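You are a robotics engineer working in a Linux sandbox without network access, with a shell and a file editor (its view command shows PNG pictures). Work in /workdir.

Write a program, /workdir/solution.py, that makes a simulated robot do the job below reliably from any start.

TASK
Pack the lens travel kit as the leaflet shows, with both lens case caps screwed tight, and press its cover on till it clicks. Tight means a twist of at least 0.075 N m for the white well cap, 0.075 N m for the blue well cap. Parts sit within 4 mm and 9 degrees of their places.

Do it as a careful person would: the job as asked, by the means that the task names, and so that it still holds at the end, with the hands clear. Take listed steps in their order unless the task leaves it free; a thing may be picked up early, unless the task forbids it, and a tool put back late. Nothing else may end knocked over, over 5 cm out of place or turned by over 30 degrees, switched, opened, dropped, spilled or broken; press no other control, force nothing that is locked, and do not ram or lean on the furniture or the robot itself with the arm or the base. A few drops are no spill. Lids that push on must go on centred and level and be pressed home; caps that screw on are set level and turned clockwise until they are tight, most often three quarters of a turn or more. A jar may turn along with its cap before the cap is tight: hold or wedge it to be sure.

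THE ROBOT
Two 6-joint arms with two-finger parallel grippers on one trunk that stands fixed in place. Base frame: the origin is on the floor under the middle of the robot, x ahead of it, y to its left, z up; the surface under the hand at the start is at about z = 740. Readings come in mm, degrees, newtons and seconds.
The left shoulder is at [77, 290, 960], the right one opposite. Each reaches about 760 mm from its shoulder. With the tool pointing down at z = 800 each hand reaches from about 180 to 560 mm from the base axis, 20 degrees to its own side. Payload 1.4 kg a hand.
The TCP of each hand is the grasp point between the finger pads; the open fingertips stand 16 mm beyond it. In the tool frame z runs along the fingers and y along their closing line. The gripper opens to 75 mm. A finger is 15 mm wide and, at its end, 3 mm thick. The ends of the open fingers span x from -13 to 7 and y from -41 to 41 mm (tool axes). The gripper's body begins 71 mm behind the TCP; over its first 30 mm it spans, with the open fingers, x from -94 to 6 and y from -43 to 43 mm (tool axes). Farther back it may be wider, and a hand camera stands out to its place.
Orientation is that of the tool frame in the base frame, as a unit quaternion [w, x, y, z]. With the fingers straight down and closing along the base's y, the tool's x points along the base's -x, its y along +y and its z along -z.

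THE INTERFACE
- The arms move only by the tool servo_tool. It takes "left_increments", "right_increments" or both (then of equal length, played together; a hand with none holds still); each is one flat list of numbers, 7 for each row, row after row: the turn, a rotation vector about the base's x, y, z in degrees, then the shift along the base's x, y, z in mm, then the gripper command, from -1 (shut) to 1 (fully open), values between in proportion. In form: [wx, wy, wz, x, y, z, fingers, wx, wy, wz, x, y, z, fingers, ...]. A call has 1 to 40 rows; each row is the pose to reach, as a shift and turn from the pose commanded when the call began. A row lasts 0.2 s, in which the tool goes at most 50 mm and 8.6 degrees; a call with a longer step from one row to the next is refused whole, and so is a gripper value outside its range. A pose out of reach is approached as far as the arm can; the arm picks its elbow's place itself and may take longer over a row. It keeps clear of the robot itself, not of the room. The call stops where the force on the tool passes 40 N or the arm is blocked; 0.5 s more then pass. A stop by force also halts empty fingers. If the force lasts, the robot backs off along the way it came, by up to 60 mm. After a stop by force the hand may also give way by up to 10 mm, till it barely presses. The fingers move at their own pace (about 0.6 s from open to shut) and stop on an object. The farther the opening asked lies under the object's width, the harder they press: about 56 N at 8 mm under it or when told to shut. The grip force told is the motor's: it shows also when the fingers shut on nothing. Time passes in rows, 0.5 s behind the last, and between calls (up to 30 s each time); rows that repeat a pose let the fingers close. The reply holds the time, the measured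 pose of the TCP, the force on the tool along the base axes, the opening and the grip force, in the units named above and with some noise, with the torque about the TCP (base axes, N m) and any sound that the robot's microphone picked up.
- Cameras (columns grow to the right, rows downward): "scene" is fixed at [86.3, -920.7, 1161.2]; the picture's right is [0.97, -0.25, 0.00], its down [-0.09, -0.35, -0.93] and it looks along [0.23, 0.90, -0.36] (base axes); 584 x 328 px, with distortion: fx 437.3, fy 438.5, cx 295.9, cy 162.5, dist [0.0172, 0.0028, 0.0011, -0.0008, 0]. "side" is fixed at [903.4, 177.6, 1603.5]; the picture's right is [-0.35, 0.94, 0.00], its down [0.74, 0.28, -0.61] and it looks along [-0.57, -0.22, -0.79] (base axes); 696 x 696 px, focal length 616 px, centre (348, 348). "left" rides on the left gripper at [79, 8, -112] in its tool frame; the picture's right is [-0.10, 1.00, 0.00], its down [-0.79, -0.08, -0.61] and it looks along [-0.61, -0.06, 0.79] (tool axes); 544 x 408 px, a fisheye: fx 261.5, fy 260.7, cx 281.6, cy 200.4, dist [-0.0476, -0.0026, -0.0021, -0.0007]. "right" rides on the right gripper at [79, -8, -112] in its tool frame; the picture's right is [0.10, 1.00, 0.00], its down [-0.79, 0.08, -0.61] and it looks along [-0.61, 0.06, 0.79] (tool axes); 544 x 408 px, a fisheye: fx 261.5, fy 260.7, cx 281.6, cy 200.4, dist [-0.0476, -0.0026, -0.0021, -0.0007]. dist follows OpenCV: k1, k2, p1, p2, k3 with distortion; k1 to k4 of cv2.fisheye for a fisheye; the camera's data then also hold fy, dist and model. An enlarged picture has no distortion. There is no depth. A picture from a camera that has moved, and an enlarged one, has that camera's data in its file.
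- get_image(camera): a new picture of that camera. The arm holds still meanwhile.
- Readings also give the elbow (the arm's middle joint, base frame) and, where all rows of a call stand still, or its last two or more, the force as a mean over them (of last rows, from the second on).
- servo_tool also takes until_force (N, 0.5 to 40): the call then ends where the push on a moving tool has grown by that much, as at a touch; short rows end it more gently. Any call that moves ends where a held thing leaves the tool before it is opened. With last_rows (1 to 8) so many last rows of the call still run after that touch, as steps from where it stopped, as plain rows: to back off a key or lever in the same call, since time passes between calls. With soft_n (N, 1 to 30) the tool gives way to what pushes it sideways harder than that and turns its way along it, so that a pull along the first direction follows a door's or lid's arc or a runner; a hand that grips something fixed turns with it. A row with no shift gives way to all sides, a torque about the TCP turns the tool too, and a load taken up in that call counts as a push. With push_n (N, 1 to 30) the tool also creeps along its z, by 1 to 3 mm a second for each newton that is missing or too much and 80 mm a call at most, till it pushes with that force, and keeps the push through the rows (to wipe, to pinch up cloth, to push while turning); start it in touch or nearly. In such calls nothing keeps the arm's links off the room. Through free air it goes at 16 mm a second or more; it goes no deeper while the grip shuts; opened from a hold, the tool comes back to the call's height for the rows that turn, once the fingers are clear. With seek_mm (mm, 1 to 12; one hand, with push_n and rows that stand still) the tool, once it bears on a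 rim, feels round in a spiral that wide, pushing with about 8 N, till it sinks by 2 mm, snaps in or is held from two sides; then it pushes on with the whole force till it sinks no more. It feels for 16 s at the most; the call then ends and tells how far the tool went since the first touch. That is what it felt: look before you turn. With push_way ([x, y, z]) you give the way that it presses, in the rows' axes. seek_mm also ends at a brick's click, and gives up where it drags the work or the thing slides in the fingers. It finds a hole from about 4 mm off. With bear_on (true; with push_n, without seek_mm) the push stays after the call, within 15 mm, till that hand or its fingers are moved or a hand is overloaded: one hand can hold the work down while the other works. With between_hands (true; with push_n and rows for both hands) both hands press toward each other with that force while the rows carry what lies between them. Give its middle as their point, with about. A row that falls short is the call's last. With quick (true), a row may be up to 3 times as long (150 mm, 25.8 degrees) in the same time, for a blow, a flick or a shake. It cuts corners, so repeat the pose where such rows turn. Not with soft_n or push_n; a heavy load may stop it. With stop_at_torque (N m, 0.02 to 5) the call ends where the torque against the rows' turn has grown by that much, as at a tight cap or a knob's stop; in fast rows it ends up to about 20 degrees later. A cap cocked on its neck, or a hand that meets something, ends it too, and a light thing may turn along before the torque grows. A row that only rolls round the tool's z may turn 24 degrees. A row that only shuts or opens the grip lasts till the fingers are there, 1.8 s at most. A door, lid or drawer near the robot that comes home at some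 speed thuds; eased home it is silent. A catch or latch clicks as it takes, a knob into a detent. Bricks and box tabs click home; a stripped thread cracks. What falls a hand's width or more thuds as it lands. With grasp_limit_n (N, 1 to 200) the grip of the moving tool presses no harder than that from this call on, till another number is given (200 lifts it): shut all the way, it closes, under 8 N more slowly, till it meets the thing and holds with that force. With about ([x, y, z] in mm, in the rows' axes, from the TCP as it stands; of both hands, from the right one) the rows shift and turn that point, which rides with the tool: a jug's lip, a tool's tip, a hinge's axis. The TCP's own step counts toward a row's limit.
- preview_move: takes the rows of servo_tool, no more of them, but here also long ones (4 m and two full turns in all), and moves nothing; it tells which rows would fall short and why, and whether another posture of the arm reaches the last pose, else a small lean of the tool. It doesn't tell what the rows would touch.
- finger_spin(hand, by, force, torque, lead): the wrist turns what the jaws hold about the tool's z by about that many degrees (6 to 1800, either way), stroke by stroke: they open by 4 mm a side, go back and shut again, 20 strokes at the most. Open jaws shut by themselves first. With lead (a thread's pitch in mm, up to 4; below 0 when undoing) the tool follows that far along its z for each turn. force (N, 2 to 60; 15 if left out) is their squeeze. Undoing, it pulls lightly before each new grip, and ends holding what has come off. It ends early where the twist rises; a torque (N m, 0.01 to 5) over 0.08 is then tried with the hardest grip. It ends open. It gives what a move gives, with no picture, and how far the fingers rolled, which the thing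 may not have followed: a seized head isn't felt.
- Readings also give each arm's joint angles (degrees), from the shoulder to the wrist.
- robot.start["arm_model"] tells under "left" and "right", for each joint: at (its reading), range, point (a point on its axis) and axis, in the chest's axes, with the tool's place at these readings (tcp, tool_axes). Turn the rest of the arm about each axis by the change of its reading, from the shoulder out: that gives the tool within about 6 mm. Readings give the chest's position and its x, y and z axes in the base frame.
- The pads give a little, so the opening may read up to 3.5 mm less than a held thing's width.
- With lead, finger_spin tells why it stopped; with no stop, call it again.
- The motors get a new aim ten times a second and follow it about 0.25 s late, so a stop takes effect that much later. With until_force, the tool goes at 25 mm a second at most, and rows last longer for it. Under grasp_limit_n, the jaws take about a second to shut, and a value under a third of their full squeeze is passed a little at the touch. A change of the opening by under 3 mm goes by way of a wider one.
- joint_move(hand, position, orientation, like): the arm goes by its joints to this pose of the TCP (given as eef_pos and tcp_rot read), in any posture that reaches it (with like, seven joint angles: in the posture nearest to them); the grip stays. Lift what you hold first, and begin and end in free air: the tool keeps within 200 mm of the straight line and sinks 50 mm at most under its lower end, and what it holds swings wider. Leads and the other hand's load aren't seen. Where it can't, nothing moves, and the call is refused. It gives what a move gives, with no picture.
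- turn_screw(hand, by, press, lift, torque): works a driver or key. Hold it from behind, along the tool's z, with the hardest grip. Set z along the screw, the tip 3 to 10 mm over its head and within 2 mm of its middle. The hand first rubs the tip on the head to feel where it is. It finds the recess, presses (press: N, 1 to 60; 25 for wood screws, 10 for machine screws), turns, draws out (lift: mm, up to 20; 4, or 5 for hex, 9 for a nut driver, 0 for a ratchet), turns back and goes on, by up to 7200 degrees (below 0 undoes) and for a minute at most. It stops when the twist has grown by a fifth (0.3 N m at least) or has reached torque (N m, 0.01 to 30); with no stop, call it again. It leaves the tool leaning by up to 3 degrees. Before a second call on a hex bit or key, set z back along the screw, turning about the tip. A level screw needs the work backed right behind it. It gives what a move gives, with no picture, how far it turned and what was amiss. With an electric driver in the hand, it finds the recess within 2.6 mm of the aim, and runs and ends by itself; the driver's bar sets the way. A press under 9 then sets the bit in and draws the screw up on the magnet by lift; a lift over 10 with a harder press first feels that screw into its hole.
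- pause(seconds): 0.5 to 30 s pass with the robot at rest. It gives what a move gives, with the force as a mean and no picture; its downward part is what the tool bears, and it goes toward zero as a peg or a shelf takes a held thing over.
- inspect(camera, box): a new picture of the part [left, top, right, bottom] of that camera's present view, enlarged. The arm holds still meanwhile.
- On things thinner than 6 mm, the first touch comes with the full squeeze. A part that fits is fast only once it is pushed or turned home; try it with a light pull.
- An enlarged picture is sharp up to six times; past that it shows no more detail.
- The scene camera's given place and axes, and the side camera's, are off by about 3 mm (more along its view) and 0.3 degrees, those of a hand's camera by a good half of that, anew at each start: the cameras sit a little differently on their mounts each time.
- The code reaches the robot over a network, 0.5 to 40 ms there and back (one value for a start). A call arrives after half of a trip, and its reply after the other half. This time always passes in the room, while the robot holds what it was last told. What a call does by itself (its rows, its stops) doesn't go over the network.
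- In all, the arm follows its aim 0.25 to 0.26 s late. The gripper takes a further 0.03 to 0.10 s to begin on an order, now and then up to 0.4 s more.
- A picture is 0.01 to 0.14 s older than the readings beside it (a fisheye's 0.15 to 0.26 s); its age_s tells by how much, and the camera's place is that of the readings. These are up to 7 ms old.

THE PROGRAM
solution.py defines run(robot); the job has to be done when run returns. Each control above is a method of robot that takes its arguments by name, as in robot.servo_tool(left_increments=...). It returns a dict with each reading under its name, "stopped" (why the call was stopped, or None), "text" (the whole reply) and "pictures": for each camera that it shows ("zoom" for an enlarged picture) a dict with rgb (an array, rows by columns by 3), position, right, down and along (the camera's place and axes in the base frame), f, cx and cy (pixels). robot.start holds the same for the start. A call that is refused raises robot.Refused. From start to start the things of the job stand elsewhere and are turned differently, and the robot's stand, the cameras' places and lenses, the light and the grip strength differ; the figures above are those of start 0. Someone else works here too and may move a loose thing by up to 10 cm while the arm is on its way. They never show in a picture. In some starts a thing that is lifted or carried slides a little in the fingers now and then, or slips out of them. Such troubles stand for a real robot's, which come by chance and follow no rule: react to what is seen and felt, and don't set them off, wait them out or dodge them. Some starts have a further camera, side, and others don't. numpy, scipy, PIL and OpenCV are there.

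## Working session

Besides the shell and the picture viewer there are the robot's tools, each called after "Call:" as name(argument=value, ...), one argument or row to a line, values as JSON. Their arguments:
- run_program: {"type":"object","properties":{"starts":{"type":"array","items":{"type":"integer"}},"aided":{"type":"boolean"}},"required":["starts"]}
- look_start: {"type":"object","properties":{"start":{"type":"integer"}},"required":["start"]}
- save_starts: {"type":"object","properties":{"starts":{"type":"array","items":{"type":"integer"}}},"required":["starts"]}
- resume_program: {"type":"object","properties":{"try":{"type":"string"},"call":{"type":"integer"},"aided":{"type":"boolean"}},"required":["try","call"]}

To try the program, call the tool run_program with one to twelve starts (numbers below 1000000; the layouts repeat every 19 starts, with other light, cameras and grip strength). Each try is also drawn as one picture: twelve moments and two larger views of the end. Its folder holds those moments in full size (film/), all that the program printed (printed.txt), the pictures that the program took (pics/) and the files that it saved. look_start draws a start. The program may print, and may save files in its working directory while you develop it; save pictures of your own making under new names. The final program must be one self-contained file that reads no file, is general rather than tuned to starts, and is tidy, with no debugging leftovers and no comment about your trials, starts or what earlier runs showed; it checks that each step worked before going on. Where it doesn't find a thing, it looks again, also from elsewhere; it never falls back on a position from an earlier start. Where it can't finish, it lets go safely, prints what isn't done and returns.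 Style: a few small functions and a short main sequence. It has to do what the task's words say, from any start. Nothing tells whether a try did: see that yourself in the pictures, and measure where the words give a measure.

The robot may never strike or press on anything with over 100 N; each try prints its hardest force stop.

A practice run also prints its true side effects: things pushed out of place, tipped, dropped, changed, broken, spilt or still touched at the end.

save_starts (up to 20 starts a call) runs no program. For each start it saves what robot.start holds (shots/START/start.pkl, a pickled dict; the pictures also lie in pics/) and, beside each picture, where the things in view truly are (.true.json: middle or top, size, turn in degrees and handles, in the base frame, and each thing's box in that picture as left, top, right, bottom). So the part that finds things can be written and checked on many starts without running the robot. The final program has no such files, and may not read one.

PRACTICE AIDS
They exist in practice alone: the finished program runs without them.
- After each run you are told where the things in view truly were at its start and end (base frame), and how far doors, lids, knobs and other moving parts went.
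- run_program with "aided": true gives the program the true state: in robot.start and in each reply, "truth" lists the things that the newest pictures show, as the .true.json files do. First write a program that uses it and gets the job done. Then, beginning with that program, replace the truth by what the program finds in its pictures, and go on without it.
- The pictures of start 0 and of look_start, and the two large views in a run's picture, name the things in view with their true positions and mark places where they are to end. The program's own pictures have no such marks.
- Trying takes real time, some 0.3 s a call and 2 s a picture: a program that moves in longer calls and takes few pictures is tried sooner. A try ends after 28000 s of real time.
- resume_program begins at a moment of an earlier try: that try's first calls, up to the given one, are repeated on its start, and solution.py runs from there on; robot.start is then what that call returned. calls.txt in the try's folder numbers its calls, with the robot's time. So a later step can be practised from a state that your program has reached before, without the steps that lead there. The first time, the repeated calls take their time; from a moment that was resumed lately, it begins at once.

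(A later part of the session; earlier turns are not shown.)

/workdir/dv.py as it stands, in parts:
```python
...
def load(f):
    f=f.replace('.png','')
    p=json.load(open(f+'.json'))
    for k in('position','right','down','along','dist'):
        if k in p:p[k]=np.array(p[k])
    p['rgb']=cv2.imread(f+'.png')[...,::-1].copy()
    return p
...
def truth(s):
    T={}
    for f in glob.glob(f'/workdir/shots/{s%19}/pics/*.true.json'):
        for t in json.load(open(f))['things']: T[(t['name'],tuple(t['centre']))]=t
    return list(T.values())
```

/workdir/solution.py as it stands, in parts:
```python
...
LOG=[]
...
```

View /workdir/tmp/a.png

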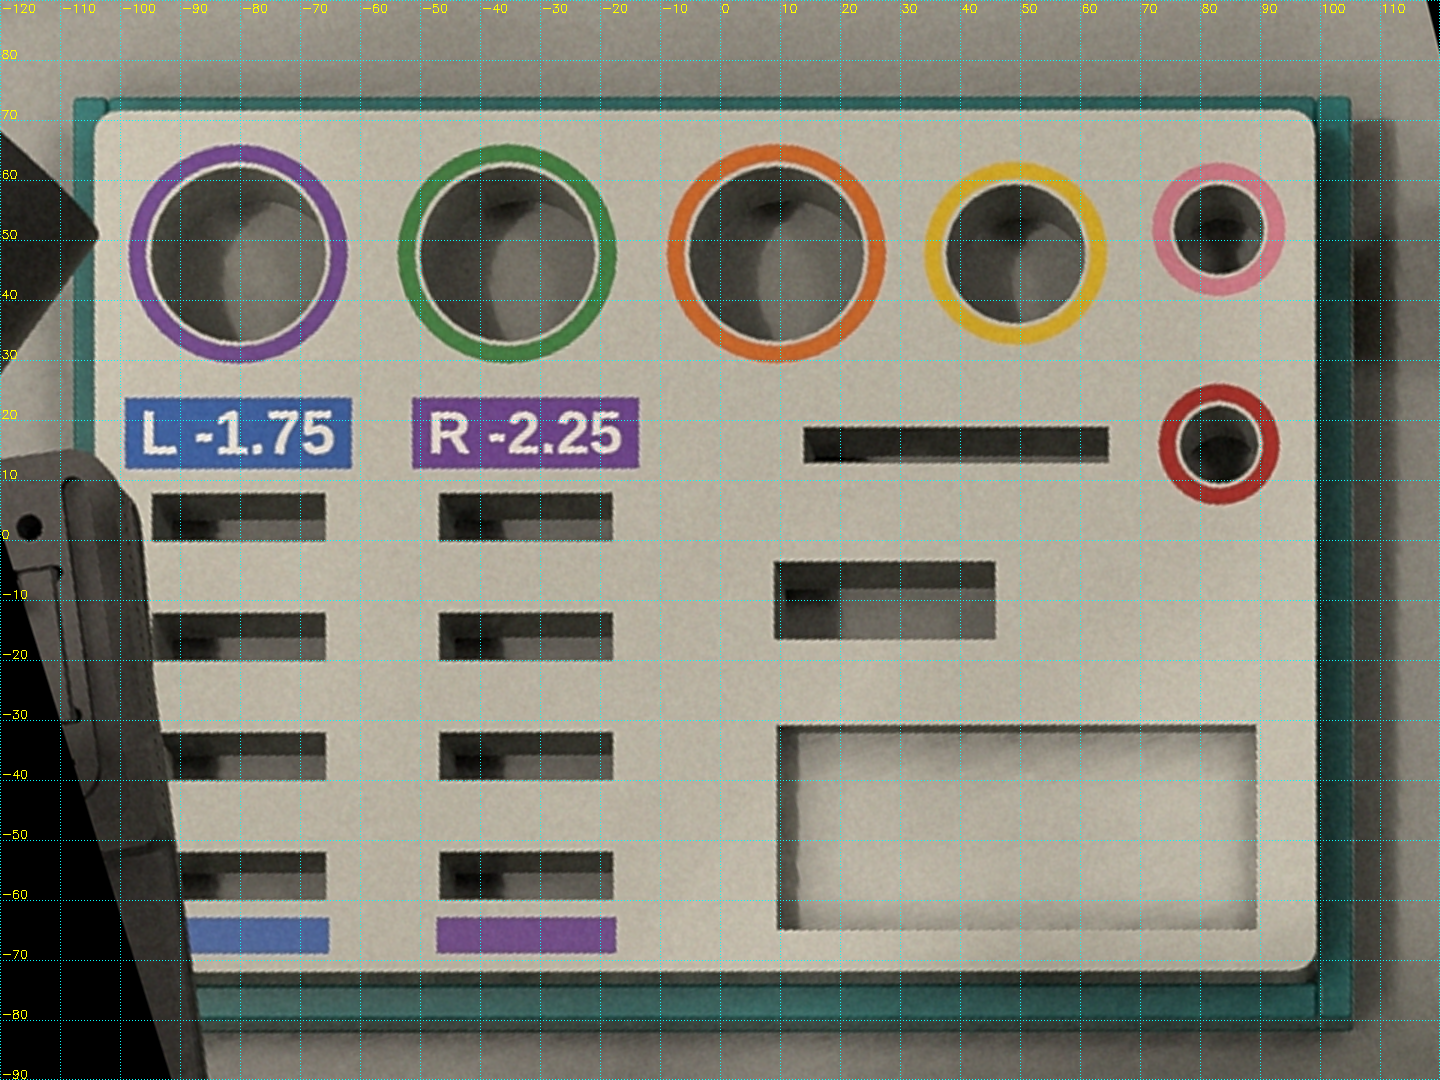

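```bash
cd /workdir
cat > lib0.py <<'E'
import math, pickle, time
import cv2
import numpy as np
from scipy.spatial.transform import Rotation

def pose(R=np.eye(3), t=(0, 0, 0)):
    T = np.eye(4); T[:3, :3] = R; T[:3, 3] = t
    return T
def inv(T):
    return pose(T[:3, :3].T, -T[:3, :3].T @ T[:3, 3])
def rot(v):
    return cv2.Rodrigues(np.radians(np.asarray(v, float)))[0]
def rotvec(R):
    return np.degrees(Rotation.from_matrix(R).as_rotvec())
def apply(T, X):
    return np.asarray(X, float) @ T[:3, :3].T + T[:3, 3]
def unit(v):
    v = np.asarray(v, float)
    return v / np.linalg.norm(v, axis=-1, keepdims=True)
DOWN = np.diag([-1., 1., -1.])
SIDE = {'left': 1, 'right': -1}
UPPER, FORE, BEND, WRIST, HAND = 264.0, 252.24, 13.76, 73.8, 166.5
def fk(side, q):
    R = rot([0, 0, q[0]])
    p = np.array([60, 300. * SIDE[side], 960]) + 20 * R[:, 0]
    pts = [p]
    for a, l in ((q[1], UPPER), (q[1] + q[2] - BEND, FORE), (q[1] + q[2] + q[3], WRIST)):
        S = R @ rot([0, a, 0]); p = p + l * S[:, 2]; pts.append(p)
    S = S @ rot([q[4], 0, 0]) @ rot([0, 0, q[5]])
    return pose(S, p + HAND * S[:, 2])
def ik(side, T):
    w = T[:3, 3] - HAND * T[:3, 2] - [60, 300 * SIDE[side], 960]
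    q0 = math.degrees(math.atan2(w[1], w[0]))
    S = rot([0, 0, -q0]) @ T[:3, :3]
    pitch = math.atan2(S[0, 2], S[2, 2]) % (2 * math.pi)
    r, z = math.hypot(w[0], w[1]) - 20 - WRIST * math.sin(pitch), w[2] - WRIST * math.cos(pitch)
    c = (r * r + z * z - UPPER ** 2 - FORE ** 2) / (2 * UPPER * FORE)
    if abs(c) > 1: return None
    e = math.acos(c)
    q1 = math.degrees(math.atan2(r, z) - math.atan2(FORE * math.sin(e), UPPER + FORE * c))
    q2 = math.degrees(e) + BEND
    return np.array([q0, q1, q2, math.degrees(pitch) - q1 - q2, -math.degrees(math.asin(S[1, 2])), math.degrees(math.atan2(S[1, 0], S[1, 1]))])
def read_pose(r, side):
    w, x, y, z = r[side + '_tcp_rot']
    return pose(Rotation.from_quat([x, y, z, w]).as_matrix(), r[side + '_eef_pos'])
def cam_pose(p):
    u, _, v = np.linalg.svd(np.array([p['right'], p['down'], p['along']]).T)
    return pose(u @ v, p['position'])
def fisheye(p, n):
    n = np.asarray(n, float); r = np.linalg.norm(n, axis=-1, keepdims=True) + 1e-9; t = np.arctan(r)
    k = p['dist']
    return n / r * t * (1 + k[0] * t**2 + k[1] * t**4 + k[2] * t**6 + k[3] * t**8) * [p['f'], p['fy']] + [p['cx'], p['cy']]
class Arm:
    def __init__(s, robot, side):
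        s.robot, s.side, s.r = robot, side, robot.start
        s.cmd = s.read = read_pose(s.r, side); s.grip = 1
        s.lens = robot.start['pictures'][side]
        s.mount = inv(s.read) @ cam_pose(s.lens)
    def rows(s, Ts, **k):
        rows = []
        for T in Ts:
            rows += [*rotvec(T[:3, :3] @ s.cmd[:3, :3].T), *(T[:3, 3] - s.cmd[:3, 3]), s.grip]
        s.r = s.robot.servo_tool(**{s.side + '_increments': [float(x) for x in rows]}, **k)
        s.read = read_pose(s.r, s.side)
        s.cmd = s.read if s.r['stopped'] else Ts[-1]
        if s.r['stopped']: print('stopped', s.r['stopped'])
        return s.r
    def move(s, T, step=30, turn=8, hold=0, **k):
        v, d = rotvec(T[:3, :3] @ s.cmd[:3, :3].T), T[:3, 3] - s.cmd[:3, 3]
        n = max(1, math.ceil(np.linalg.norm(d) / step), math.ceil(np.linalg.norm(v) / turn))
        return s.rows([pose(rot(v * i / n) @ s.cmd[:3, :3], s.cmd[:3, 3] + d * i / n) for i in range(1, n + 1)] + [T] * hold, **k)
    def zoom(s, X, margin=1.1):
        c = apply(inv(s.read @ s.mount), X); n = c[:, :2] / np.maximum(c[:, 2:], 1)
        lo, hi = n.min(0), n.max(0); m = (lo + hi) / 2; h = (hi - lo).max() / 2 * margin
        u = fisheye(s.lens, [m - [h, 0], m + [h, 0]]); v = np.clip(u[:, 1].mean(), 10, 398)
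        box = [int(np.clip(u[0, 0], 0, 520)), int(v - 10), int(np.clip(u[1, 0], 24, 544)), int(v + 10)]
        return s.robot.inspect(camera=s.side, box=box)['pictures']['zoom']
E
cat > e1.py <<'E'
def run(robot):
    t=[t for t in robot.start['truth'] if 'base' in t['name']][0]
    K=pose(rot([0,0,t['yaw']]),[*t['centre'][:2],764])
    C=apply(K,[[x,y,0] for x in(-105,105) for y in(-75,75)])
    A={s:Arm(robot,s) for s in SIDE}
    rng=np.random.default_rng(0); LOG=[]
    for s,a in A.items():
        a.move(pose(DOWN,[300,400*SIDE[s],960]))
    for s,a in A.items():
        n=0
        while n<36:
            p=[rng.uniform(280,500),rng.uniform(-80,420)*SIDE[s],rng.uniform(870,930)]
            az=math.degrees(math.atan2(p[1]-300*SIDE[s],p[0]-60))
            T=pose(rot([0,0,az])@rot([rng.uniform(-15,15),-rng.uniform(-5,30),0])@rot([0,0,rng.uniform(-105,105)])@DOWN,p)
            q=ik(s,T)
            if q is None or q[2]<30 or abs(q[3])>85 or abs(q[5])>112 or q[2]>140: continue
            if abs(q[5]-ik(s,a.cmd)[5])>160: continue
            c=apply(inv(T@a.mount),K[:3,3])
            if c[2]<50 or abs(c[0]/c[2])>1.0 or not -0.8<c[1]/c[2]<0.0: continue
            n+=1
            r=a.move(T,hold=1)
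            time.sleep(.4)
            LOG.append((s,T,{k:v for k,v in r.items() if k!='truth'},a.zoom(C,1.2)))
        a.move(pose(DOWN,[300,400*SIDE[s],960]))
    pickle.dump(LOG,open('log.pkl','wb'))
    print('\n'*3000)
E
cat lib0.py e1.py > solution.py
python3 -c "
from lib0 import *
np.set_printoptions(precision=2,suppress=True,linewidth=170)
for i in range(0,19,3):
  s=pickle.load(open(f'shots/{i}/start.pkl','rb'))
  for a in SIDE:
    T=read_pose(s,a); M=inv(T)@cam_pose(s['pictures'][a]); p=s['pictures'][a]
    print(a,ik(a,T),s['arm_model'][a]['at'],M[:3,3],rotvec(M[:3,:3]),p['f'],p.get('model'),p['rgb'].shape)
for i in range(19):
  s=pickle.load(open(f'shots/{i}/start.pkl','rb'))
  print(i,[(c,p['rgb'].shape[:2],p['f'],p.get('model')) for c,p in s['pictures'].items() if c!='left'],(inv(read_pose(s,'right'))@cam_pose(s['pictures']['right']))[:3,3])
"
```

```text
left [-35.48   7.84 100.04  71.92   0.28 -35.37] [31.17, 15.9, 0.0, 90.25, 73.63, 89.63, 31.08] [  78.22    7.67 -111.95] [-28.38 -31.36  91.69] 261.5 fisheye (408, 544, 3)
right [ 33.42   4.67 103.57  71.5   -0.38  33.54] [29.23, 12.8, 0.0, 94.13, 72.8, 89.6, 29.34] [  79.28   -7.76 -112.17] [-30.59 -27.65  81.07] 261.5 fisheye (408, 544, 3)
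left [-21.11   7.79 100.36  71.73   0.32 -21.11] [18.5, 16.9, 0.0, 89.22, 73.81, 89.67, 18.53] [  78.5     7.03 -111.94] [-28.41 -31.33  91.72] 261.5 fisheye (408, 544, 3)
right [37.87 12.19 95.15 72.38 -0.36 37.76] [33.63, 20.19, 0.0, 84.83, 74.7, 89.61, 33.54] [  79.02   -7.85 -112.07] [-30.6  -27.73  81.11] 261.5 fisheye (408, 544, 3)
left [-20.67   7.18 100.79  71.5    0.41 -20.67] [18.11, 16.31, 0.0, 89.65, 73.6, 89.57, 18.16] [  78.03    7.58 -112.25] [-28.38 -31.33  91.75] 261.5 fisheye (408, 544, 3)
right [-29.52  -2.23 110.93  71.59   0.43 -29.52] [-25.38, 6.21, 0.0, 102.3, 71.77, 90.34, -25.37] [  79.2    -7.85 -111.94] [-30.58 -27.77  81.13] 261.5 fisheye (408, 544, 3)
left [-36.21   9.12  98.43  73.41   0.42 -35.97] [31.97, 17.21, 0.0, 88.61, 75.19, 89.69, 31.78] [  78.36    8.14 -111.98] [-28.48 -31.36  91.82] 261.5 fisheye (408, 544, 3)
right [-41.7   -2.5   98.62  83.1    0.53 -41.48] [-36.07, 4.97, 0.0, 90.97, 83.29, 90.53, -35.85] [  79.12   -8.1  -111.8 ] [-30.63 -27.81  81.16] 261.5 fisheye (408, 544, 3)
left [-21.69   8.65  99.12  72.58  -0.23 -21.69] [19.08, 17.77, 0.0, 87.86, 74.73, 90.34, 19.12] [  79.85    7.67 -112.04] [-28.49 -31.27  91.78] 261.5 fisheye (408, 544, 3)
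right [-38.19  -2.74 103.89  78.17   0.49 -38.07] [-32.9, 5.14, 0.0, 95.73, 78.53, 90.63, -32.83] [  78.54   -7.63 -112.72] [-30.44 -27.69  81.09] 261.5 fisheye (408, 544, 3)
left [-35.81   8.61  99.38  70.68  -0.11 -35.81] [31.58, 16.72, 0.0, 89.24, 72.78, 90.01, 31.57] [  78.08    6.57 -111.87] [-28.43 -31.34  91.82] 261.5 fisheye (408, 544, 3)
right [29.9  -1.32 98.35 82.96 -0.26 29.9 ] [25.74, 7.14, 0.0, 89.48, 83.36, 89.74, 25.74] [  79.32   -7.95 -111.97] [-30.62 -27.79  81.12] 261.5 fisheye (408, 544, 3)
left [-22.66  10.05  97.5   72.23   0.53 -22.78] [19.99, 19.17, 0.0, 85.97, 74.62, 89.49, 20.04] [  78.58    8.44 -111.89] [-28.62 -31.46  91.72] 261.5 fisheye (408, 544, 3)
right [-40.2   -3.65 102.95  79.94   0.71 -40.2 ] [-34.63, 3.96, 0.0, 95.32, 80.04, 90.74, -34.57] [  78.88   -7.82 -112.04] [-30.71 -27.78  81.09] 261.5 fisheye (408, 544, 3)
0 [('scene', (328, 584), 437.3, 'radial'), ('right', (408, 544), 261.5, 'fisheye'), ('side', (696, 696), 616.2, None)] [  79.28   -7.76 -112.17]
1 [('scene', (328, 584), 437.3, 'radial'), ('right', (408, 544), 261.5, 'fisheye'), ('side', (696, 696), 660.1, None)] [  79.18   -8.15 -112.24]
2 [('scene', (328, 584), 437.3, 'radial'), ('right', (408, 544), 261.5, 'fisheye'), ('side', (696, 696), 607.1, None)] [  78.12   -7.66 -112.42]
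3 [('scene', (328, 584), 437.3, 'radial'), ('right', (408, 544), 261.5, 'fisheye'), ('side', (696, 696), 641.4, None)] [  79.02   -7.85 -112.07]
4 [('scene', (328, 584), 437.3, 'radial'), ('right', (408, 544), 261.5, 'fisheye'), ('side', (696, 696), 651.8, None)] [  79.26   -7.58 -112.44]
5 [('scene', (328, 584), 437.3, 'radial'), ('right', (408, 544), 261.5, 'fisheye'), ('side', (696, 696), 657.7, None)] [  79.1    -7.43 -111.85]
6 [('scene', (328, 584), 437.3, 'radial'), ('right', (408, 544), 261.5, 'fisheye'), ('side', (696, 696), 631.6, None)] [  79.2    -7.85 -111.94]
7 [('scene', (328, 584), 437.3, 'radial'), ('right', (408, 544), 261.5, 'fisheye'), ('side', (696, 696), 673.9, None)] [  79.44   -7.58 -112.04]
8 [('scene', (328, 584), 437.3, 'radial'), ('right', (408, 544), 261.5, 'fisheye'), ('side', (696, 696), 696.2, None)] [  79.16   -8.06 -112.17]
9 [('scene', (328, 584), 437.3, 'radial'), ('right', (408, 544), 261.5, 'fisheye'), ('side', (696, 696), 708.7, None)] [  79.12   -8.1  -111.8 ]
10 [('scene', (328, 584), 380.7, 'radial'), ('right', (408, 544), 261.5, 'fisheye'), ('side', (696, 696), 690.7, None)] [  78.91   -8.13 -111.87]
11 [('scene', (328, 584), 413.4, 'radial'), ('right', (408, 544), 261.5, 'fisheye'), ('side', (696, 696), 750.2, None)] [  78.96   -7.93 -112.31]
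12 [('scene', (328, 584), 437.3, 'radial'), ('right', (408, 544), 261.5, 'fisheye'), ('side', (696, 696), 692.2, None)] [  78.54   -7.63 -112.72]
13 [('scene', (328, 584), 437.3, 'radial'), ('right', (408, 544), 261.5, 'fisheye'), ('side', (696, 696), 611.9, None)] [  78.8    -7.53 -111.91]
14 [('scene', (328, 584), 437.3, 'radial'), ('right', (408, 544), 261.5, 'fisheye'), ('side', (696, 696), 682.3, None)] [  79.04   -8.08 -112.03]
15 [('scene', (328, 584), 370.2, 'radial'), ('right', (408, 544), 261.5, 'fisheye'), ('side', (696, 696), 956.1, None)] [  79.32   -7.95 -111.97]
16 [('scene', (328, 584), 437.3, 'radial'), ('right', (408, 544), 261.5, 'fisheye'), ('side', (696, 696), 956.1, None)] [  78.79   -7.91 -112.04]
17 [('scene', (328, 584), 437.3, 'radial'), ('right', (408, 544), 261.5, 'fisheye'), ('side', (696, 696), 956.1, None)] [  79.23   -7.53 -112.31]
18 [('scene', (328, 584), 352.7, 'radial'), ('right', (408, 544), 261.5, 'fisheye'), ('side', (696, 696), 956.1, None)] [  78.88   -7.82 -112.04]
```

Call:
save_starts(
  starts=[19,20,21,38,57,100,1001,5000,123456],
)

```text
shots/19: start.pkl, pics/000_scene.true.json, pics/000_right.true.json, pics/000_left.true.json, pics/000_side.true.json
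shots/20: start.pkl, pics/000_scene.true.json, pics/000_right.true.json, pics/000_left.true.json, pics/000_side.true.json
shots/21: start.pkl, pics/000_scene.true.json, pics/000_right.true.json, pics/000_left.true.json, pics/000_side.true.json
shots/38: start.pkl, pics/000_scene.true.json, pics/000_right.true.json, pics/000_left.true.json, pics/000_side.true.json
shots/57: start.pkl, pics/000_scene.true.json, pics/000_right.true.json, pics/000_left.true.json, pics/000_side.true.json
shots/100: start.pkl, pics/000_scene.true.json, pics/000_right.true.json, pics/000_left.true.json, pics/000_side.true.json
shots/1001: start.pkl, pics/000_scene.true.json, pics/000_right.true.json, pics/000_left.true.json, pics/000_side.true.json
shots/5000: start.pkl, pics/000_scene.true.json, pics/000_right.true.json, pics/000_left.true.json, pics/000_side.true.json
shots/123456: start.pkl, pics/000_scene.true.json, pics/000_right.true.json, pics/000_left.true.json, pics/000_side.true.json
```

```bash
cd /workdir; sed -i 's/return pose(S, p + HAND \* S\[:, 2\])/return pose(S, p + S @ HAND)/; s/w = T\[:3, 3\] - HAND \* T\[:3, 2\]/w = T[:3, 3] - T[:3, :3] @ HAND/; s/13.76, 73.8, 166.5/13.76, 73.8, np.array([44, 0, 166.5])/' lib0.py
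cat lib0.py e1.py > solution.py
python3 -c "
from lib0 import *
import json
np.set_printoptions(precision=2,suppress=True,linewidth=170)
for i in range(0,19,9):
  s=pickle.load(open(f'shots/{i}/start.pkl','rb'))
  for a in SIDE:
    T=read_pose(s,a)
    print(a,ik(a,T),s['arm_model'][a]['at'])
for i in [0,19,38,57,1,20,2,21,5,100,1001,5000,123456]:
  s=pickle.load(open(f'shots/{i}/start.pkl','rb'))
  t=json.load(open(f'shots/{i}/pics/000_scene.true.json'))['things']
  print(i,i%19,[(c,p['rgb'].shape[:2],p['f'],p['position']) for c,p in s['pictures'].items() if c!='left'],t[0]['centre'],t[0]['yaw'],t[-4]['centre'])
"
```

```text
left [-31.24  15.93  90.21  73.68   0.29 -31.13] [31.17, 15.9, 0.0, 90.25, 73.63, 89.63, 31.08]
right [29.21 12.86 94.08 72.84 -0.4  29.33] [29.23, 12.8, 0.0, 94.13, 72.8, 89.6, 29.34]
left [-31.96  17.2   88.61  75.19   0.35 -31.72] [31.97, 17.21, 0.0, 88.61, 75.19, 89.69, 31.78]
right [-36.01   5.02  90.89  83.37   0.61 -35.79] [-36.07, 4.97, 0.0, 90.97, 83.29, 90.53, -35.85]
left [-19.94  19.15  86.    74.66   0.54 -20.06] [19.99, 19.17, 0.0, 85.97, 74.62, 89.49, 20.04]
right [-34.59   3.98  95.28  80.06   0.78 -34.6 ] [-34.63, 3.96, 0.0, 95.32, 80.04, 90.74, -34.57]
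0 0 [('scene', (328, 584), 437.3, array([  86.3, -920.7, 1161.2])), ('right', (408, 544), 261.5, array([ 225.5, -145.6, 1075.2])), ('side', (696, 696), 616.2, array([ 903.4,  177.6, 1603.5]))] [443.0, -10.0, 752.0] 178.0 [536.0, -300.0, 774.0]
19 0 [('scene', (328, 584), 437.3, array([  34.5,  837.4, 1171.2])), ('right', (408, 544), 261.5, array([ 238.9, -109.5, 1075.2])), ('side', (696, 696), 604.0, array([ 860.7,  -35.4, 1670.5]))] [443.0, -10.0, 752.0] 178.0 [536.0, -300.0, 774.0]
38 0 [('scene', (328, 584), 437.3, array([  -8.2, -887.2, 1184.2])), ('right', (408, 544), 261.5, array([ 229.9, -134.5, 1075.5])), ('side', (696, 696), 610.5, array([ 873.3,  112.6, 1645.9]))] [443.0, -10.0, 752.0] 178.0 [536.0, -300.0, 774.0]
57 0 [('scene', (328, 584), 414.3, array([ 330.6,  871.4, 1175.5])), ('right', (408, 544), 261.5, array([ 187.8, -460.7, 1108.5])), ('side', (696, 696), 956.1, array([-375.3,  704.5, 2293.7]))] [443.0, -9.0, 752.0] 178.0 [536.0, -300.0, 774.0]
1 1 [('scene', (328, 584), 437.3, array([  748.3, -1240.7,  1318.1])), ('right', (408, 544), 261.5, array([ 138.2, -512.4, 1073.4])), ('side', (696, 696), 660.1, array([ 114.7, -157.2, 1823.4]))] [412.0, -75.0, 752.0] -99.0 [502.0, -461.0, 774.0]
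20 1 [('scene', (328, 584), 420.6, array([ 166.1,  799.7, 1184.7])), ('right', (408, 544), 261.5, array([ 236.8, -243. , 1076.6])), ('side', (696, 696), 667.6, array([ 856.2, -568.3, 1537. ]))] [412.0, -75.0, 752.0] -99.0 [502.0, -461.0, 774.0]
2 2 [('scene', (328, 584), 437.3, array([   17.2, -1310.2,  1258.8])), ('right', (408, 544), 261.5, array([ 183.7, -468.7, 1108.7])), ('side', (696, 696), 607.1, array([ 974.6,  174. , 1647.7]))] [496.0, -59.0, 752.0] -81.0 [472.0, -262.0, 774.0]
21 2 [('scene', (328, 584), 437.3, array([    2.2, -1286.8,  1318.8])), ('right', (408, 544), 261.5, array([ 183.7, -468.7, 1073.9])), ('side', (696, 696), 701.4, array([ 919.7, -752.3, 1406.6]))] [496.0, -59.0, 752.0] -81.0 [472.0, -262.0, 774.0]
5 5 [('scene', (328, 584), 437.3, array([  285.6, -1035. ,  1211.2])), ('right', (408, 544), 261.5, array([ 273.2, -187.1, 1074.4])), ('side', (696, 696), 657.7, array([  95.1, -242. , 1860.7]))] [353.0, -58.0, 752.0] 6.0 [584.0, -398.0, 770.0]
100 5 [('scene', (328, 584), 426.3, array([  34.3,  781. , 1213. ])), ('right', (408, 544), 261.5, array([ 268.9, -194.9, 1074.5])), ('side', (696, 696), 733.2, array([ 846.2, -680.9, 1543.3]))] [353.0, -58.0, 752.0] 6.0 [584.0, -398.0, 770.0]
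1001 13 [('scene', (328, 584), 437.3, array([ 855.8,  784.3, 1283.6])), ('right', (408, 544), 261.5, array([ 188.8, -460.5, 1073.2])), ('side', (696, 696), 705.1, array([ 223.9, -545.2, 1671.6]))] [540.0, -18.0, 752.0] 168.0 [430.0, -154.0, 770.0]
5000 3 [('scene', (328, 584), 437.3, array([ -216.5, -1618. ,  1211.3])), ('right', (408, 544), 261.5, array([ 203.3, -436.8, 1073. ])), ('side', (696, 696), 778.1, array([ 714.9, -756.1, 1358.9]))] [404.0, -36.0, 752.0] -93.0 [548.0, -15.0, 770.0]
123456 13 [('scene', (328, 584), 437.3, array([ -32.2, 1083.9, 1127.2])), ('right', (408, 544), 261.5, array([ 190.7, -462.5, 1073. ])), ('side', (696, 696), 702.0, array([ 752. , -639.1, 1538.2]))] [540.0, -18.0, 752.0] 168.0 [430.0, -154.0, 770.0]
```

Call:
run_program(
  starts=[0,3,6],
  aided=true,
)

```text
start 0: the program ran to its end; ended at 230 s after 148 calls; force stops 0; side effects: none; picture: runs/005_start0/film.png
truly, at the start (base frame, mm): travel kit base middle [443.0, -10.0, 752.0], turned 178.0 degrees; blue lens blister middle [361.0, 384.0, 769.0], turned -93.0 degrees; purple lens blister middle [359.0, 340.0, 769.0], turned -93.0 degrees; purple lens blister middle [357.0, 296.0, 769.0], turned -93.0 degrees; blue lens blister middle [353.0, 208.0, 769.0], turned -93.0 degrees; purple lens blister middle [309.0, 386.0, 769.0], turned -93.0 degrees; blue lens blister middle [307.0, 342.0, 769.0], turned -93.0 degrees; blue lens blister middle [303.0, 255.0, 769.0], turned -93.0 degrees; purple lens blister middle [301.0, 211.0, 769.0], turned -93.0 degrees; sealed solution bottle middle [553.0, -191.0, 779.0], turned 4.0 degrees; sealed saline bottle middle [286.0, -194.0, 779.0], turned -115.0 degrees; sealed cleaner bottle middle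 [465.0, -451.0, 775.0], turned 105.0 degrees; sealed drops bottle middle [536.0, -300.0, 774.0], turned -173.0 degrees; tweezers tube middle [465.0, -283.0, 779.0], turned -90.0 degrees; lens wand middle [465.0, -348.0, 774.0], turned -90.0 degrees; pocket mirror middle [465.0, -203.0, 778.0], turned -90.0 degrees
truly, at the end (base frame, mm): travel kit base middle [443.0, -10.0, 752.0], turned 178.0 degrees; blue lens blister middle [361.0, 384.0, 769.0], turned -93.0 degrees; purple lens blister middle [359.0, 340.0, 769.0], turned -93.0 degrees; purple lens blister middle [357.0, 296.0, 769.0], turned -93.0 degrees; blue lens blister middle [353.0, 208.0, 769.0], turned -93.0 degrees; purple lens blister middle [309.0, 386.0, 769.0], turned -93.0 degrees; blue lens blister middle [307.0, 342.0, 769.0], turned -93.0 degrees; blue lens blister middle [303.0, 255.0, 769.0], turned -93.0 degrees; purple lens blister middle [301.0, 211.0, 769.0], turned -93.0 degrees; sealed solution bottle middle [553.0, -191.0, 779.0], turned 4.0 degrees; sealed saline bottle middle [286.0, -194.0, 779.0], turned -115.0 degrees; sealed cleaner bottle middle [465.0, -451.0, 775.0], turned 105.0 degrees; sealed drops bottle middle [536.0, -300.0, 774.0], turned -173.0 degrees; tweezers tube middle [465.0, -283.0, 779.0], turned -90.0 degrees; lens wand middle [465.0, -348.0, 774.0], turned -90.0 degrees; pocket mirror middle [465.0, -203.0, 778.0], turned -90.0 degrees

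start 3: the program ran to its end; ended at 231 s after 148 calls; force stops 0; side effects: none; picture: runs/005_start3/film.png
truly, at the start (base frame, mm): travel kit base middle [404.0, -36.0, 752.0], turned -93.0 degrees; blue lens blister middle [362.0, 315.0, 769.0], turned -90.0 degrees; purple lens blister middle [361.0, 271.0, 769.0], turned -90.0 degrees; purple lens blister middle [361.0, 227.0, 769.0], turned -90.0 degrees; blue lens blister middle [361.0, 139.0, 769.0], turned -90.0 degrees; purple lens blister middle [310.0, 315.0, 769.0], turned -90.0 degrees; blue lens blister middle [309.0, 271.0, 769.0], turned -90.0 degrees; blue lens blister middle [309.0, 183.0, 769.0], turned -90.0 degrees; purple lens blister middle [309.0, 139.0, 769.0], turned -90.0 degrees; sealed solution bottle middle [320.0, -487.0, 775.0], turned -58.0 degrees; sealed saline bottle middle [240.0, -156.0, 775.0], turned 7.0 degrees; sealed cleaner bottle middle [480.0, -459.0, 775.0], turned -87.0 degrees; sealed drops bottle middle [548.0, -15.0, 770.0], turned 19.0 degrees; tweezers tube middle [465.0, -333.0, 779.0], turned -90.0 degrees; lens wand middle [465.0, -398.0, 774.0], turned -90.0 degrees; pocket mirror middle [465.0, -253.0, 778.0], turned -90.0 degrees
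truly, at the end (base frame, mm): travel kit base middle [404.0, -36.0, 752.0], turned -93.0 degrees; blue lens blister middle [362.0, 315.0, 769.0], turned -90.0 degrees; purple lens blister middle [361.0, 271.0, 769.0], turned -90.0 degrees; purple lens blister middle [361.0, 227.0, 769.0], turned -90.0 degrees; blue lens blister middle [361.0, 139.0, 769.0], turned -90.0 degrees; purple lens blister middle [310.0, 315.0, 769.0], turned -90.0 degrees; blue lens blister middle [309.0, 271.0, 769.0], turned -90.0 degrees; blue lens blister middle [309.0, 183.0, 769.0], turned -90.0 degrees; purple lens blister middle [309.0, 139.0, 769.0], turned -90.0 degrees; sealed solution bottle middle [320.0, -487.0, 775.0], turned -58.0 degrees; sealed saline bottle middle [240.0, -156.0, 775.0], turned 7.0 degrees; sealed cleaner bottle middle [480.0, -459.0, 775.0], turned -87.0 degrees; sealed drops bottle middle [548.0, -15.0, 770.0], turned 19.0 degrees; tweezers tube middle [465.0, -333.0, 779.0], turned -90.0 degrees; lens wand middle [465.0, -398.0, 774.0], turned -90.0 degrees; pocket mirror middle [465.0, -253.0, 778.0], turned -90.0 degrees

start 6: the program ran to its end; ended at 225 s after 148 calls; force stops 0; side effects: none; picture: runs/005_start6/film.png
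truly, at the start (base frame, mm): travel kit base middle [365.0, 96.0, 752.0], turned 167.0 degrees; blue lens blister middle [363.0, 435.0, 769.0], turned -90.0 degrees; purple lens blister middle [363.0, 391.0, 769.0], turned -90.0 degrees; purple lens blister middle [363.0, 347.0, 769.0], turned -90.0 degrees; blue lens blister middle [363.0, 259.0, 769.0], turned -90.0 degrees; purple lens blister middle [311.0, 435.0, 769.0], turned -90.0 degrees; blue lens blister middle [311.0, 391.0, 769.0], turned -90.0 degrees; blue lens blister middle [311.0, 303.0, 769.0], turned -90.0 degrees; purple lens blister middle [311.0, 259.0, 769.0], turned -90.0 degrees; sealed solution bottle middle [432.0, -304.0, 779.0], turned 89.0 degrees; sealed saline bottle middle [540.0, -181.0, 779.0], turned -131.0 degrees; sealed cleaner bottle middle [586.0, -394.0, 775.0], turned -17.0 degrees; sealed drops bottle middle [322.0, -356.0, 770.0], turned 57.0 degrees; tweezers tube middle [465.0, -233.0, 779.0], turned -90.0 degrees; lens wand middle [465.0, -298.0, 774.0], turned -90.0 degrees; pocket mirror middle [465.0, -153.0, 778.0], turned -90.0 degrees
truly, at the end (base frame, mm): travel kit base middle [365.0, 96.0, 752.0], turned 167.0 degrees; blue lens blister middle [363.0, 435.0, 769.0], turned -90.0 degrees; purple lens blister middle [363.0, 391.0, 769.0], turned -90.0 degrees; purple lens blister middle [363.0, 347.0, 769.0], turned -90.0 degrees; blue lens blister middle [363.0, 259.0, 769.0], turned -90.0 degrees; purple lens blister middle [311.0, 435.0, 769.0], turned -90.0 degrees; blue lens blister middle [311.0, 391.0, 769.0], turned -90.0 degrees; blue lens blister middle [311.0, 303.0, 769.0], turned -90.0 degrees; purple lens blister middle [311.0, 259.0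, 769.0], turned -90.0 degrees; sealed solution bottle middle [432.0, -304.0, 779.0], turned 89.0 degrees; sealed saline bottle middle [540.0, -181.0, 779.0], turned -131.0 degrees; sealed cleaner bottle middle [586.0, -394.0, 775.0], turned -17.0 degrees; sealed drops bottle middle [322.0, -356.0, 770.0], turned 57.0 degrees; tweezers tube middle [465.0, -233.0, 779.0], turned -90.0 degrees; lens wand middle [465.0, -298.0, 774.0], turned -90.0 degrees; pocket mirror middle [465.0, -153.0, 778.0], turned -90.0 degrees
```

```bash
cd /workdir; cat > vis0.py <<'E'
RINGS = [(-78, 48, 18.2), (-33, 48, 18.2), (12, 48, 18.2), (52, 48, 15.2), (86, 52, 11.1), (86, 16, 10.1)]
RECTS = [(x, y, w, h) for x in (-78, -30) for y, w, h in ((18, 38, 12), (4, 29, 8), (-16, 29, 8), (-36, 29, 8), (-56, 29, 8), (-66, 30, 6))] + [(42, 16, 51, 6), (30, -10, 37, 13)]
def kit_edges():
    P, N, I = [], [], []
    for i, (x, y, r) in enumerate(RINGS):
        for a in np.linspace(0, 2 * np.pi, int(r * 2.5), endpoint=False):
            n = np.array([np.cos(a), np.sin(a), 0]); P.append([x, y, 0] + r * n); N.append(n); I.append(i)
    for i, (x, y, w, h) in enumerate(RECTS):
        for s in (-1, 1):
            for u in np.linspace(1.5 - w / 2, w / 2 - 1.5, w // 3):
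                P.append([x + u, y + s * h / 2, 0]); N.append([0, s, 0]); I.append(6 + i)
            for u in np.linspace(1.5 - h / 2, h / 2 - 1.5, h // 2):
                P.append([x + s * w / 2, y + u, 0]); N.append([s, 0, 0]); I.append(6 + i)
    return np.array(P, float), np.array(N, float), np.array(I)
KP, KN, KI = kit_edges()
def project(p, C):
    return C[..., :2] / np.maximum(C[..., 2:], 1) * p['f'] + [p['cx'] - .5, p['cy'] - .5]
def sample(im, uv):
    uv = uv.astype(np.float32)
    return cv2.remap(im, uv[..., 0], uv[..., 1], cv2.INTER_LINEAR, borderMode=cv2.BORDER_REPLICATE)
def inside(p, uv, m=2):
    h, w = p['rgb'].shape[:2]
    return (uv[..., 0] > m) & (uv[..., 1] > m) & (uv[..., 0] < w - 1 - m) & (uv[..., 1] < h - 1 - m)
def kit_template(step):
    im = np.full((144 * 4, 204 * 4), 255, np.uint8)
    for x, y, r in RINGS: cv2.circle(im, (int((x + 102) * 4), int((y + 72) * 4)), int(r * 4), 80, -1)
    for x, y, w, h in RECTS: im[int((y + 72 - h / 2) * 4):int((y + 72 + h / 2) * 4), int((x + 102 - w / 2) * 4):int((x + 102 + w / 2) * 4)] = 80
    return cv2.resize(im, (204 // step, 144 // step), interpolation=cv2.INTER_AREA).astype(np.float32)
def kit_coarse(p, T, reach=50, yaws=(-6, -3, 0, 3, 6), scales=(.92, .96, 1, 1.04, 1.08), step=2):
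    g = p['rgb'].min(2).astype(np.float32); tm = kit_template(step)
    hp = lambda a: cv2.GaussianBlur(a, (0, 0), 1.0) - cv2.GaussianBlur(a, (0, 0), 5)
    tm = hp(tm)
    x, y = np.meshgrid(np.arange(-102 - reach, 102 + reach, step) + step / 2, np.arange(-72 - reach, 72 + reach, step) + step / 2)
    X = np.stack([x, y, 0 * x], -1); best = (-1,)
    for a in yaws:
        for s in scales:
            S = T @ pose(rot([0, 0, a])); S[:3, 3] *= s
            c = cv2.matchTemplate(hp(sample(g, project(p, apply(S, X)))), tm, cv2.TM_CCOEFF_NORMED)
            _, m, _, (i, j) = cv2.minMaxLoc(c)
            if m > best[0]: best = m, S @ pose(t=[i * step - reach, j * step - reach, 0])
    return best
def kit_fit(p, T, reaches=(5, 4, 3, 2, 1.2, .8, .8)):
    g = cv2.GaussianBlur(p['rgb'].min(2).astype(np.float32), (0, 0), .7)
    for reach in reaches:
        C = apply(T, KP); uv = project(p, C)
        t = project(p, apply(T, KP + np.cross([0, 0, .1], KN))) - uv
        n = unit(t[:, ::-1] * [1, -1] + 1e-12); sc = ((project(p, apply(T, KP + .1 * KN)) - uv) * n).sum(1) * 10
        n *= np.sign(sc)[:, None]
        R = np.maximum(abs(sc) * reach, 2.5); s = np.linspace(-1, 1, 25) * R[:, None]
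        d = np.maximum(R / 12, .8)[:, None]
        hi, lo = (sample(g, uv[:, None] + (s + e * d)[..., None] * n[:, None]) for e in (1, -1))
        G = hi - lo; k = np.clip((G * (1 - .3 * np.linspace(-1, 1, 25) ** 2)).argmax(1), 1, 23); i = np.arange(len(k))
        a, b, c = G[i, k - 1], G[i, k], G[i, k + 1]
        off = s[i, k] + np.clip((c - a) / np.maximum(2 * (2 * b - a - c), 1e-6), -1, 1) * R / 12
        ok = inside(p, uv, R) & (C[:, 2] > 20)
        if ok.sum() < 30: return None
        ok &= b > .3 * np.percentile(b[ok], 80)
        tgt = uv + off[:, None] * n; bias = 0
        for it in range(6):
            C = apply(T, KP); e = ((tgt - project(p, C)) * n).sum(1) - bias
            gc = p['f'] / C[:, 2:] * np.c_[n, -(n * C[:, :2]).sum(1) / C[:, 2]] @ T[:3, :3]
            J = np.c_[np.cross(KP, gc) * np.pi / 180, gc, np.ones(len(e))]
            sig = max(1.5 * np.median(abs(e[ok])), .1); w = ok / (1 + (e / sig / 1.5) ** 2) ** 2
            H = J.T * w @ J + 1e-3 * np.eye(7)
            x = np.linalg.solve(H, J.T @ (w * e))
            T = T @ pose(rot(x[:3]), x[3:6]); bias += x[6]
    return T, dict(n=int((ok & (abs(e) < .7)).sum()), sig=sig, bias=bias, e=e / np.maximum(abs(sc), 1e-6), w=w, uv=tgt, sd=np.sqrt(np.diag(np.linalg.inv(H))) * sig)
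E
cat > a1.py <<'E'
from dv import *
exec(open('lib0.py').read()); exec(open('vis0.py').read())
D={}
E=[];W=[]
for st in (0,3,6):
    L=pickle.load(open(f'runs/005_start{st}/log.pkl','rb'))
    t=[t for t in truth(st) if 'base' in t['name']][0]
    K=pose(rot([0,0,t['yaw']]),[*t['centre'][:2],764])
    for i,(s,T,r,p) in enumerate(L):
        t0=time.time()
        m,S=kit_coarse(p,inv(cam_pose(p))@K)
        S,inf=kit_fit(p,S)
        Rd=read_pose(r,s); M=inv(Rd)@cam_pose(p)
        Tt=K@inv(S)@inv(M)
        D.setdefault((st,s),[]).append((T,r,cam_pose(p),S,inf['n'],inf['sig'],K))
        if inf['sig']<.3:E.append(inf['e']);W.append(inf['w'])
        if i%6==0:print(st,s[0],'%.2f'%m,inf['n'],'%.2f %.2f'%(inf['sig'],inf['bias']),ik(s,Rd).round(0),'cmd',(Rd[:3,3]-T[:3,3]).round(1),'err',(Tt[:3,3]-Rd[:3,3]).round(1),rotvec(Tt[:3,:3]@Rd[:3,:3].T).round(1))
pickle.dump(D,open('tmp/cal.pkl','wb'))
E=np.array(E);W=np.array(W);e=(E*W).sum(0)/W.sum(0)
for i in range(KI.max()+1):
    m=KI==i; print(i,np.linalg.lstsq(np.c_[KN[m,:2],KN[m,:2]**2],e[m])[0])
E
python3 a1.py
```

```text
0 l 0.84 630 0.13 -0.06 [-22.  25. 106.  28.  19. -77.] cmd [-2.5  0.5  1.2] err [-2.9 -2.4  1.2] [ 1.3 -1.9  1.3]
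0 l 0.82 631 0.16 -0.01 [-19.   9. 111.  35.  12.  87.] cmd [-1.3  1.3 -1.6] err [-3.2  0.6  5.2] [ 1.  -1.8  1.2]
0 l 0.78 610 0.16 -0.01 [-22.  22.  96.  42.  11.  45.] cmd [ 0.6  2.1 -2.3] err [-3.8 -0.4  3.3] [ 1.1 -1.9  1.1]
0 l 0.77 589 0.14 0.02 [-57.  41.  68.  66. -15. -69.] cmd [2.8 2.3 1.2] err [-3.6 -5.7 -0.7] [ 0.  -2.9  0.9]
0 l 0.68 500 0.11 0.01 [-35.  30.  87.  43.  -5.  68.] cmd [-0.1 -0.7  1.6] err [-3.3 -0.6  5.3] [ 0.6 -2.2  1.3]
0 l 0.85 629 0.13 -0.06 [-31.  31.  84.  38.   7. -48.] cmd [-1.2  1.5  0.3] err [-4.9 -4.3  1.4] [ 0.8 -2.   1.2]
0 r 0.82 601 0.30 -0.26 [ 14.   6. 112.  38.   1.  -5.] cmd [-0.7 -1.9  2.1] err [-1.9 -2.4  3.8] [ 1.2 -0.9 -2.2]
0 r 0.78 592 0.17 -0.30 [ 33.   7. 107.  58.  15.  37.] cmd [0.7 1.4 0.2] err [-2.2  0.7  3.2] [ 1.  -1.5 -2. ]
0 r 0.84 605 0.22 -0.30 [27. 56. 40. 76. -2.  8.] cmd [ 0.1 -1.3  2.2] err [-1.8 -0.2  2.3] [ 0.4 -0.8 -2.1]
0 r 0.87 608 0.25 -0.28 [ 16.  16. 104.  36. -14.  74.] cmd [ 1.7 -2.1  3.4] err [-1.4 -4.   3.4] [ 0.9 -0.2 -2.2]
0 r 0.85 618 0.21 -0.29 [ 54.  28.  86.  52.  -2. -22.] cmd [-1.9  1.5  0.8] err [-2.7 -2.5  1.7] [ 0.8 -0.5 -2.3]
0 r 0.80 550 0.16 -0.31 [ 34.  45.  62.  61. -12.  29.] cmd [ 2.2 -0.3  0.5] err [-1.2 -2.1  2.1] [ 0.1 -0.4 -2.3]
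3 l 0.82 621 0.13 -0.06 [-21.  26. 106.  28.  19. -77.] cmd [-0.   2.6  1. ] err [-1.1  1.5  1. ] [-0.1 -1.2 -0.3]
3 l 0.84 581 0.17 -0.02 [-30.  49.  58.  58.   6. -10.] cmd [-0.2 -0.4  3.2] err [-1.1 -0.4 -0.9] [ 0.2 -1.1 -0.2]
3 l 0.85 619 0.14 -0.01 [-2. 33. 80. 65. 13. -9.] cmd [-1.   1.2  1.9] err [-2.5 -1.1 -0.2] [-0.4 -1.4 -0.4]
3 l 0.86 613 0.14 0.01 [-34.  32.  78.  55.  11.  -4.] cmd [0.5 2.2 1.1] err [-0.7  0.1 -1.9] [-0.  -1.1 -0.2]
3 l 0.61 462 0.18 0.03 [-22.  14. 106.  33.   4.  45.] cmd [-3.3  2.1 -1.2] err [-3.8 -0.5  0.1] [ 0.  -1.2 -0.5]
3 l 0.80 585 0.15 0.04 [-28.  15. 110.  27.   7.  59.] cmd [-1.9  0.5 -1.8] err [-3.7 -0.3 -0.3] [ 0.1 -1.3 -0.5]
3 r 0.84 613 0.15 -0.05 [ 11.   2. 117.  58.   3.  18.] cmd [-2.6 -0.5  3.1] err [ 3.4 -0.5 -1.6] [1.4 0.6 1. ]
3 r 0.84 633 0.15 -0.02 [27. 57. 39. 77. -2.  8.] cmd [-0.5 -0.7  1.4] err [ 2.8 -1.6 -4.7] [0.6 1.2 1.2]
3 r 0.78 612 0.14 -0.02 [ 42.  28.  93.  49.  17. -64.] cmd [ 0.4 -0.1 -2.7] err [ 2.  -2.6 -7.6] [0.1 1.8 1.2]
3 r 0.82 633 0.14 -0.01 [ 21.  43.  65.  66.   7. -10.] cmd [ 1.7 -1.3 -0.2] err [ 3.2 -1.1 -4.1] [1.1 1.2 1.1]
3 r 0.83 633 0.14 -0.02 [16. 41. 64. 74. -7. 79.] cmd [ 3.8  1.5 -2.9] err [ 1.7 -1.7 -2.5] [0.9 0.7 1. ]
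3 r 0.83 593 0.17 -0.04 [31. 38. 67. 63. 10. 75.] cmd [-1.   1.2  2.8] err [ 1.6 -3.1 -4.9] [0.1 1.4 1.3]
6 l 0.79 547 0.12 -0.09 [-22.  26. 106.  28.  19. -77.] cmd [-0.9  1.  -0.6] err [ 1.2  5.7 -4.2] [0.8 2.  0.7]
6 l 0.84 618 0.12 -0.05 [-40.  38.  77.  60.  -2. -33.] cmd [-1.3  0.2 -1.7] err [ 0.9  6.8 -2.9] [1.6 1.6 0.6]
6 l 0.74 506 0.15 -0.06 [-13.  28.  92.  41.   8.  61.] cmd [-0.6  1.4 -5.9] err [-1.5  1.7 -4.1] [0.4 2.4 0.6]
6 l 0.84 606 0.12 -0.09 [-35.  39.  74.  59.  -6.  31.] cmd [0.8 0.  2.5] err [ 0.5  6.1 -2.3] [1.5 1.7 0.9]
6 l 0.70 524 0.12 -0.05 [-18.  22.  92.  54.  -1.  40.] cmd [0.9 0.1 1.1] err [-1.1  2.6 -1.8] [0.5 2.  0.8]
6 l 0.82 595 0.13 -0.05 [-35.  31.  87.  43.  -5.  68.] cmd [-1.5  0.5 -2.8] err [-0.7  4.7 -4.8] [1.5 1.9 0.6]
6 r 0.76 606 0.18 -0.07 [ 28.  -5. 127.  38.   1.  50.] cmd [-0.6  0.4  1.5] err [ 5.  -6.5 -6.4] [-3.   0.8 -2.8]
6 r 0.80 601 0.15 -0.11 [ 46.  58.  39.  68.   6. -29.] cmd [1.2 1.8 0.7] err [ 0.6 -3.9 -3. ] [-3.7 -0.6 -2.5]
6 r 0.76 606 0.14 -0.08 [56. 26. 86. 54.  4.  0.] cmd [ 1.6 -0.1  0.3] err [ 5.4 -5.  -3.2] [-3.6 -1.4 -2.6]
6 r 0.80 618 0.16 -0.11 [ 57.   7. 115.  29.  -4. -49.] cmd [-0.1 -0.1 -2.5] err [ 3.  -6.1 -6.2] [-3.5 -0.6 -3.3]
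6 r 0.55 479 0.14 -0.13 [ 36.  28.  90.  42.  -7. -65.] cmd [ 0.3 -0.3 -0.6] err [-2.3 -3.  -4.7] [-3.8  0.5 -2.7]
6 r 0.58 484 0.19 -0.09 [ 28.   8. 115.  31.  -6. -19.] cmd [-0.5 -1.1 -1.3] err [ 0.2 -2.3 -5.4] [-3.1  1.3 -3. ]
0 [-0.   -0.01  0.03  0.01]
1 [-0.    0.    0.07  0.06]
2 [-0.    0.    0.05  0.06]
3 [-0.01 -0.    0.04  0.06]
4 [-0.01  0.   -0.02 -0.02]
5 [ 0.    0.01 -0.   -0.01]
6 [-0.03  0.   -0.02 -0.02]
7 [ 0.04 -0.01 -0.02 -0.02]
8 [ 0.02 -0.   -0.02 -0.02]
9 [ 0.01  0.   -0.02 -0.02]
10 [-0.    0.01 -0.01 -0.02]
11 [-0.03 -0.01 -0.   -0.02]
12 [-0.02  0.   -0.05 -0.04]
13 [ 0.02 -0.   -0.02 -0.02]
14 [ 0.01  0.   -0.02 -0.02]
15 [ 0.    0.01 -0.02 -0.02]
16 [ 0.    0.01 -0.01 -0.02]
17 [-0.02 -0.   -0.01 -0.03]
18 [ 0.   -0.01 -0.02 -0.02]
19 [ 0.    0.   -0.01 -0.01]
```

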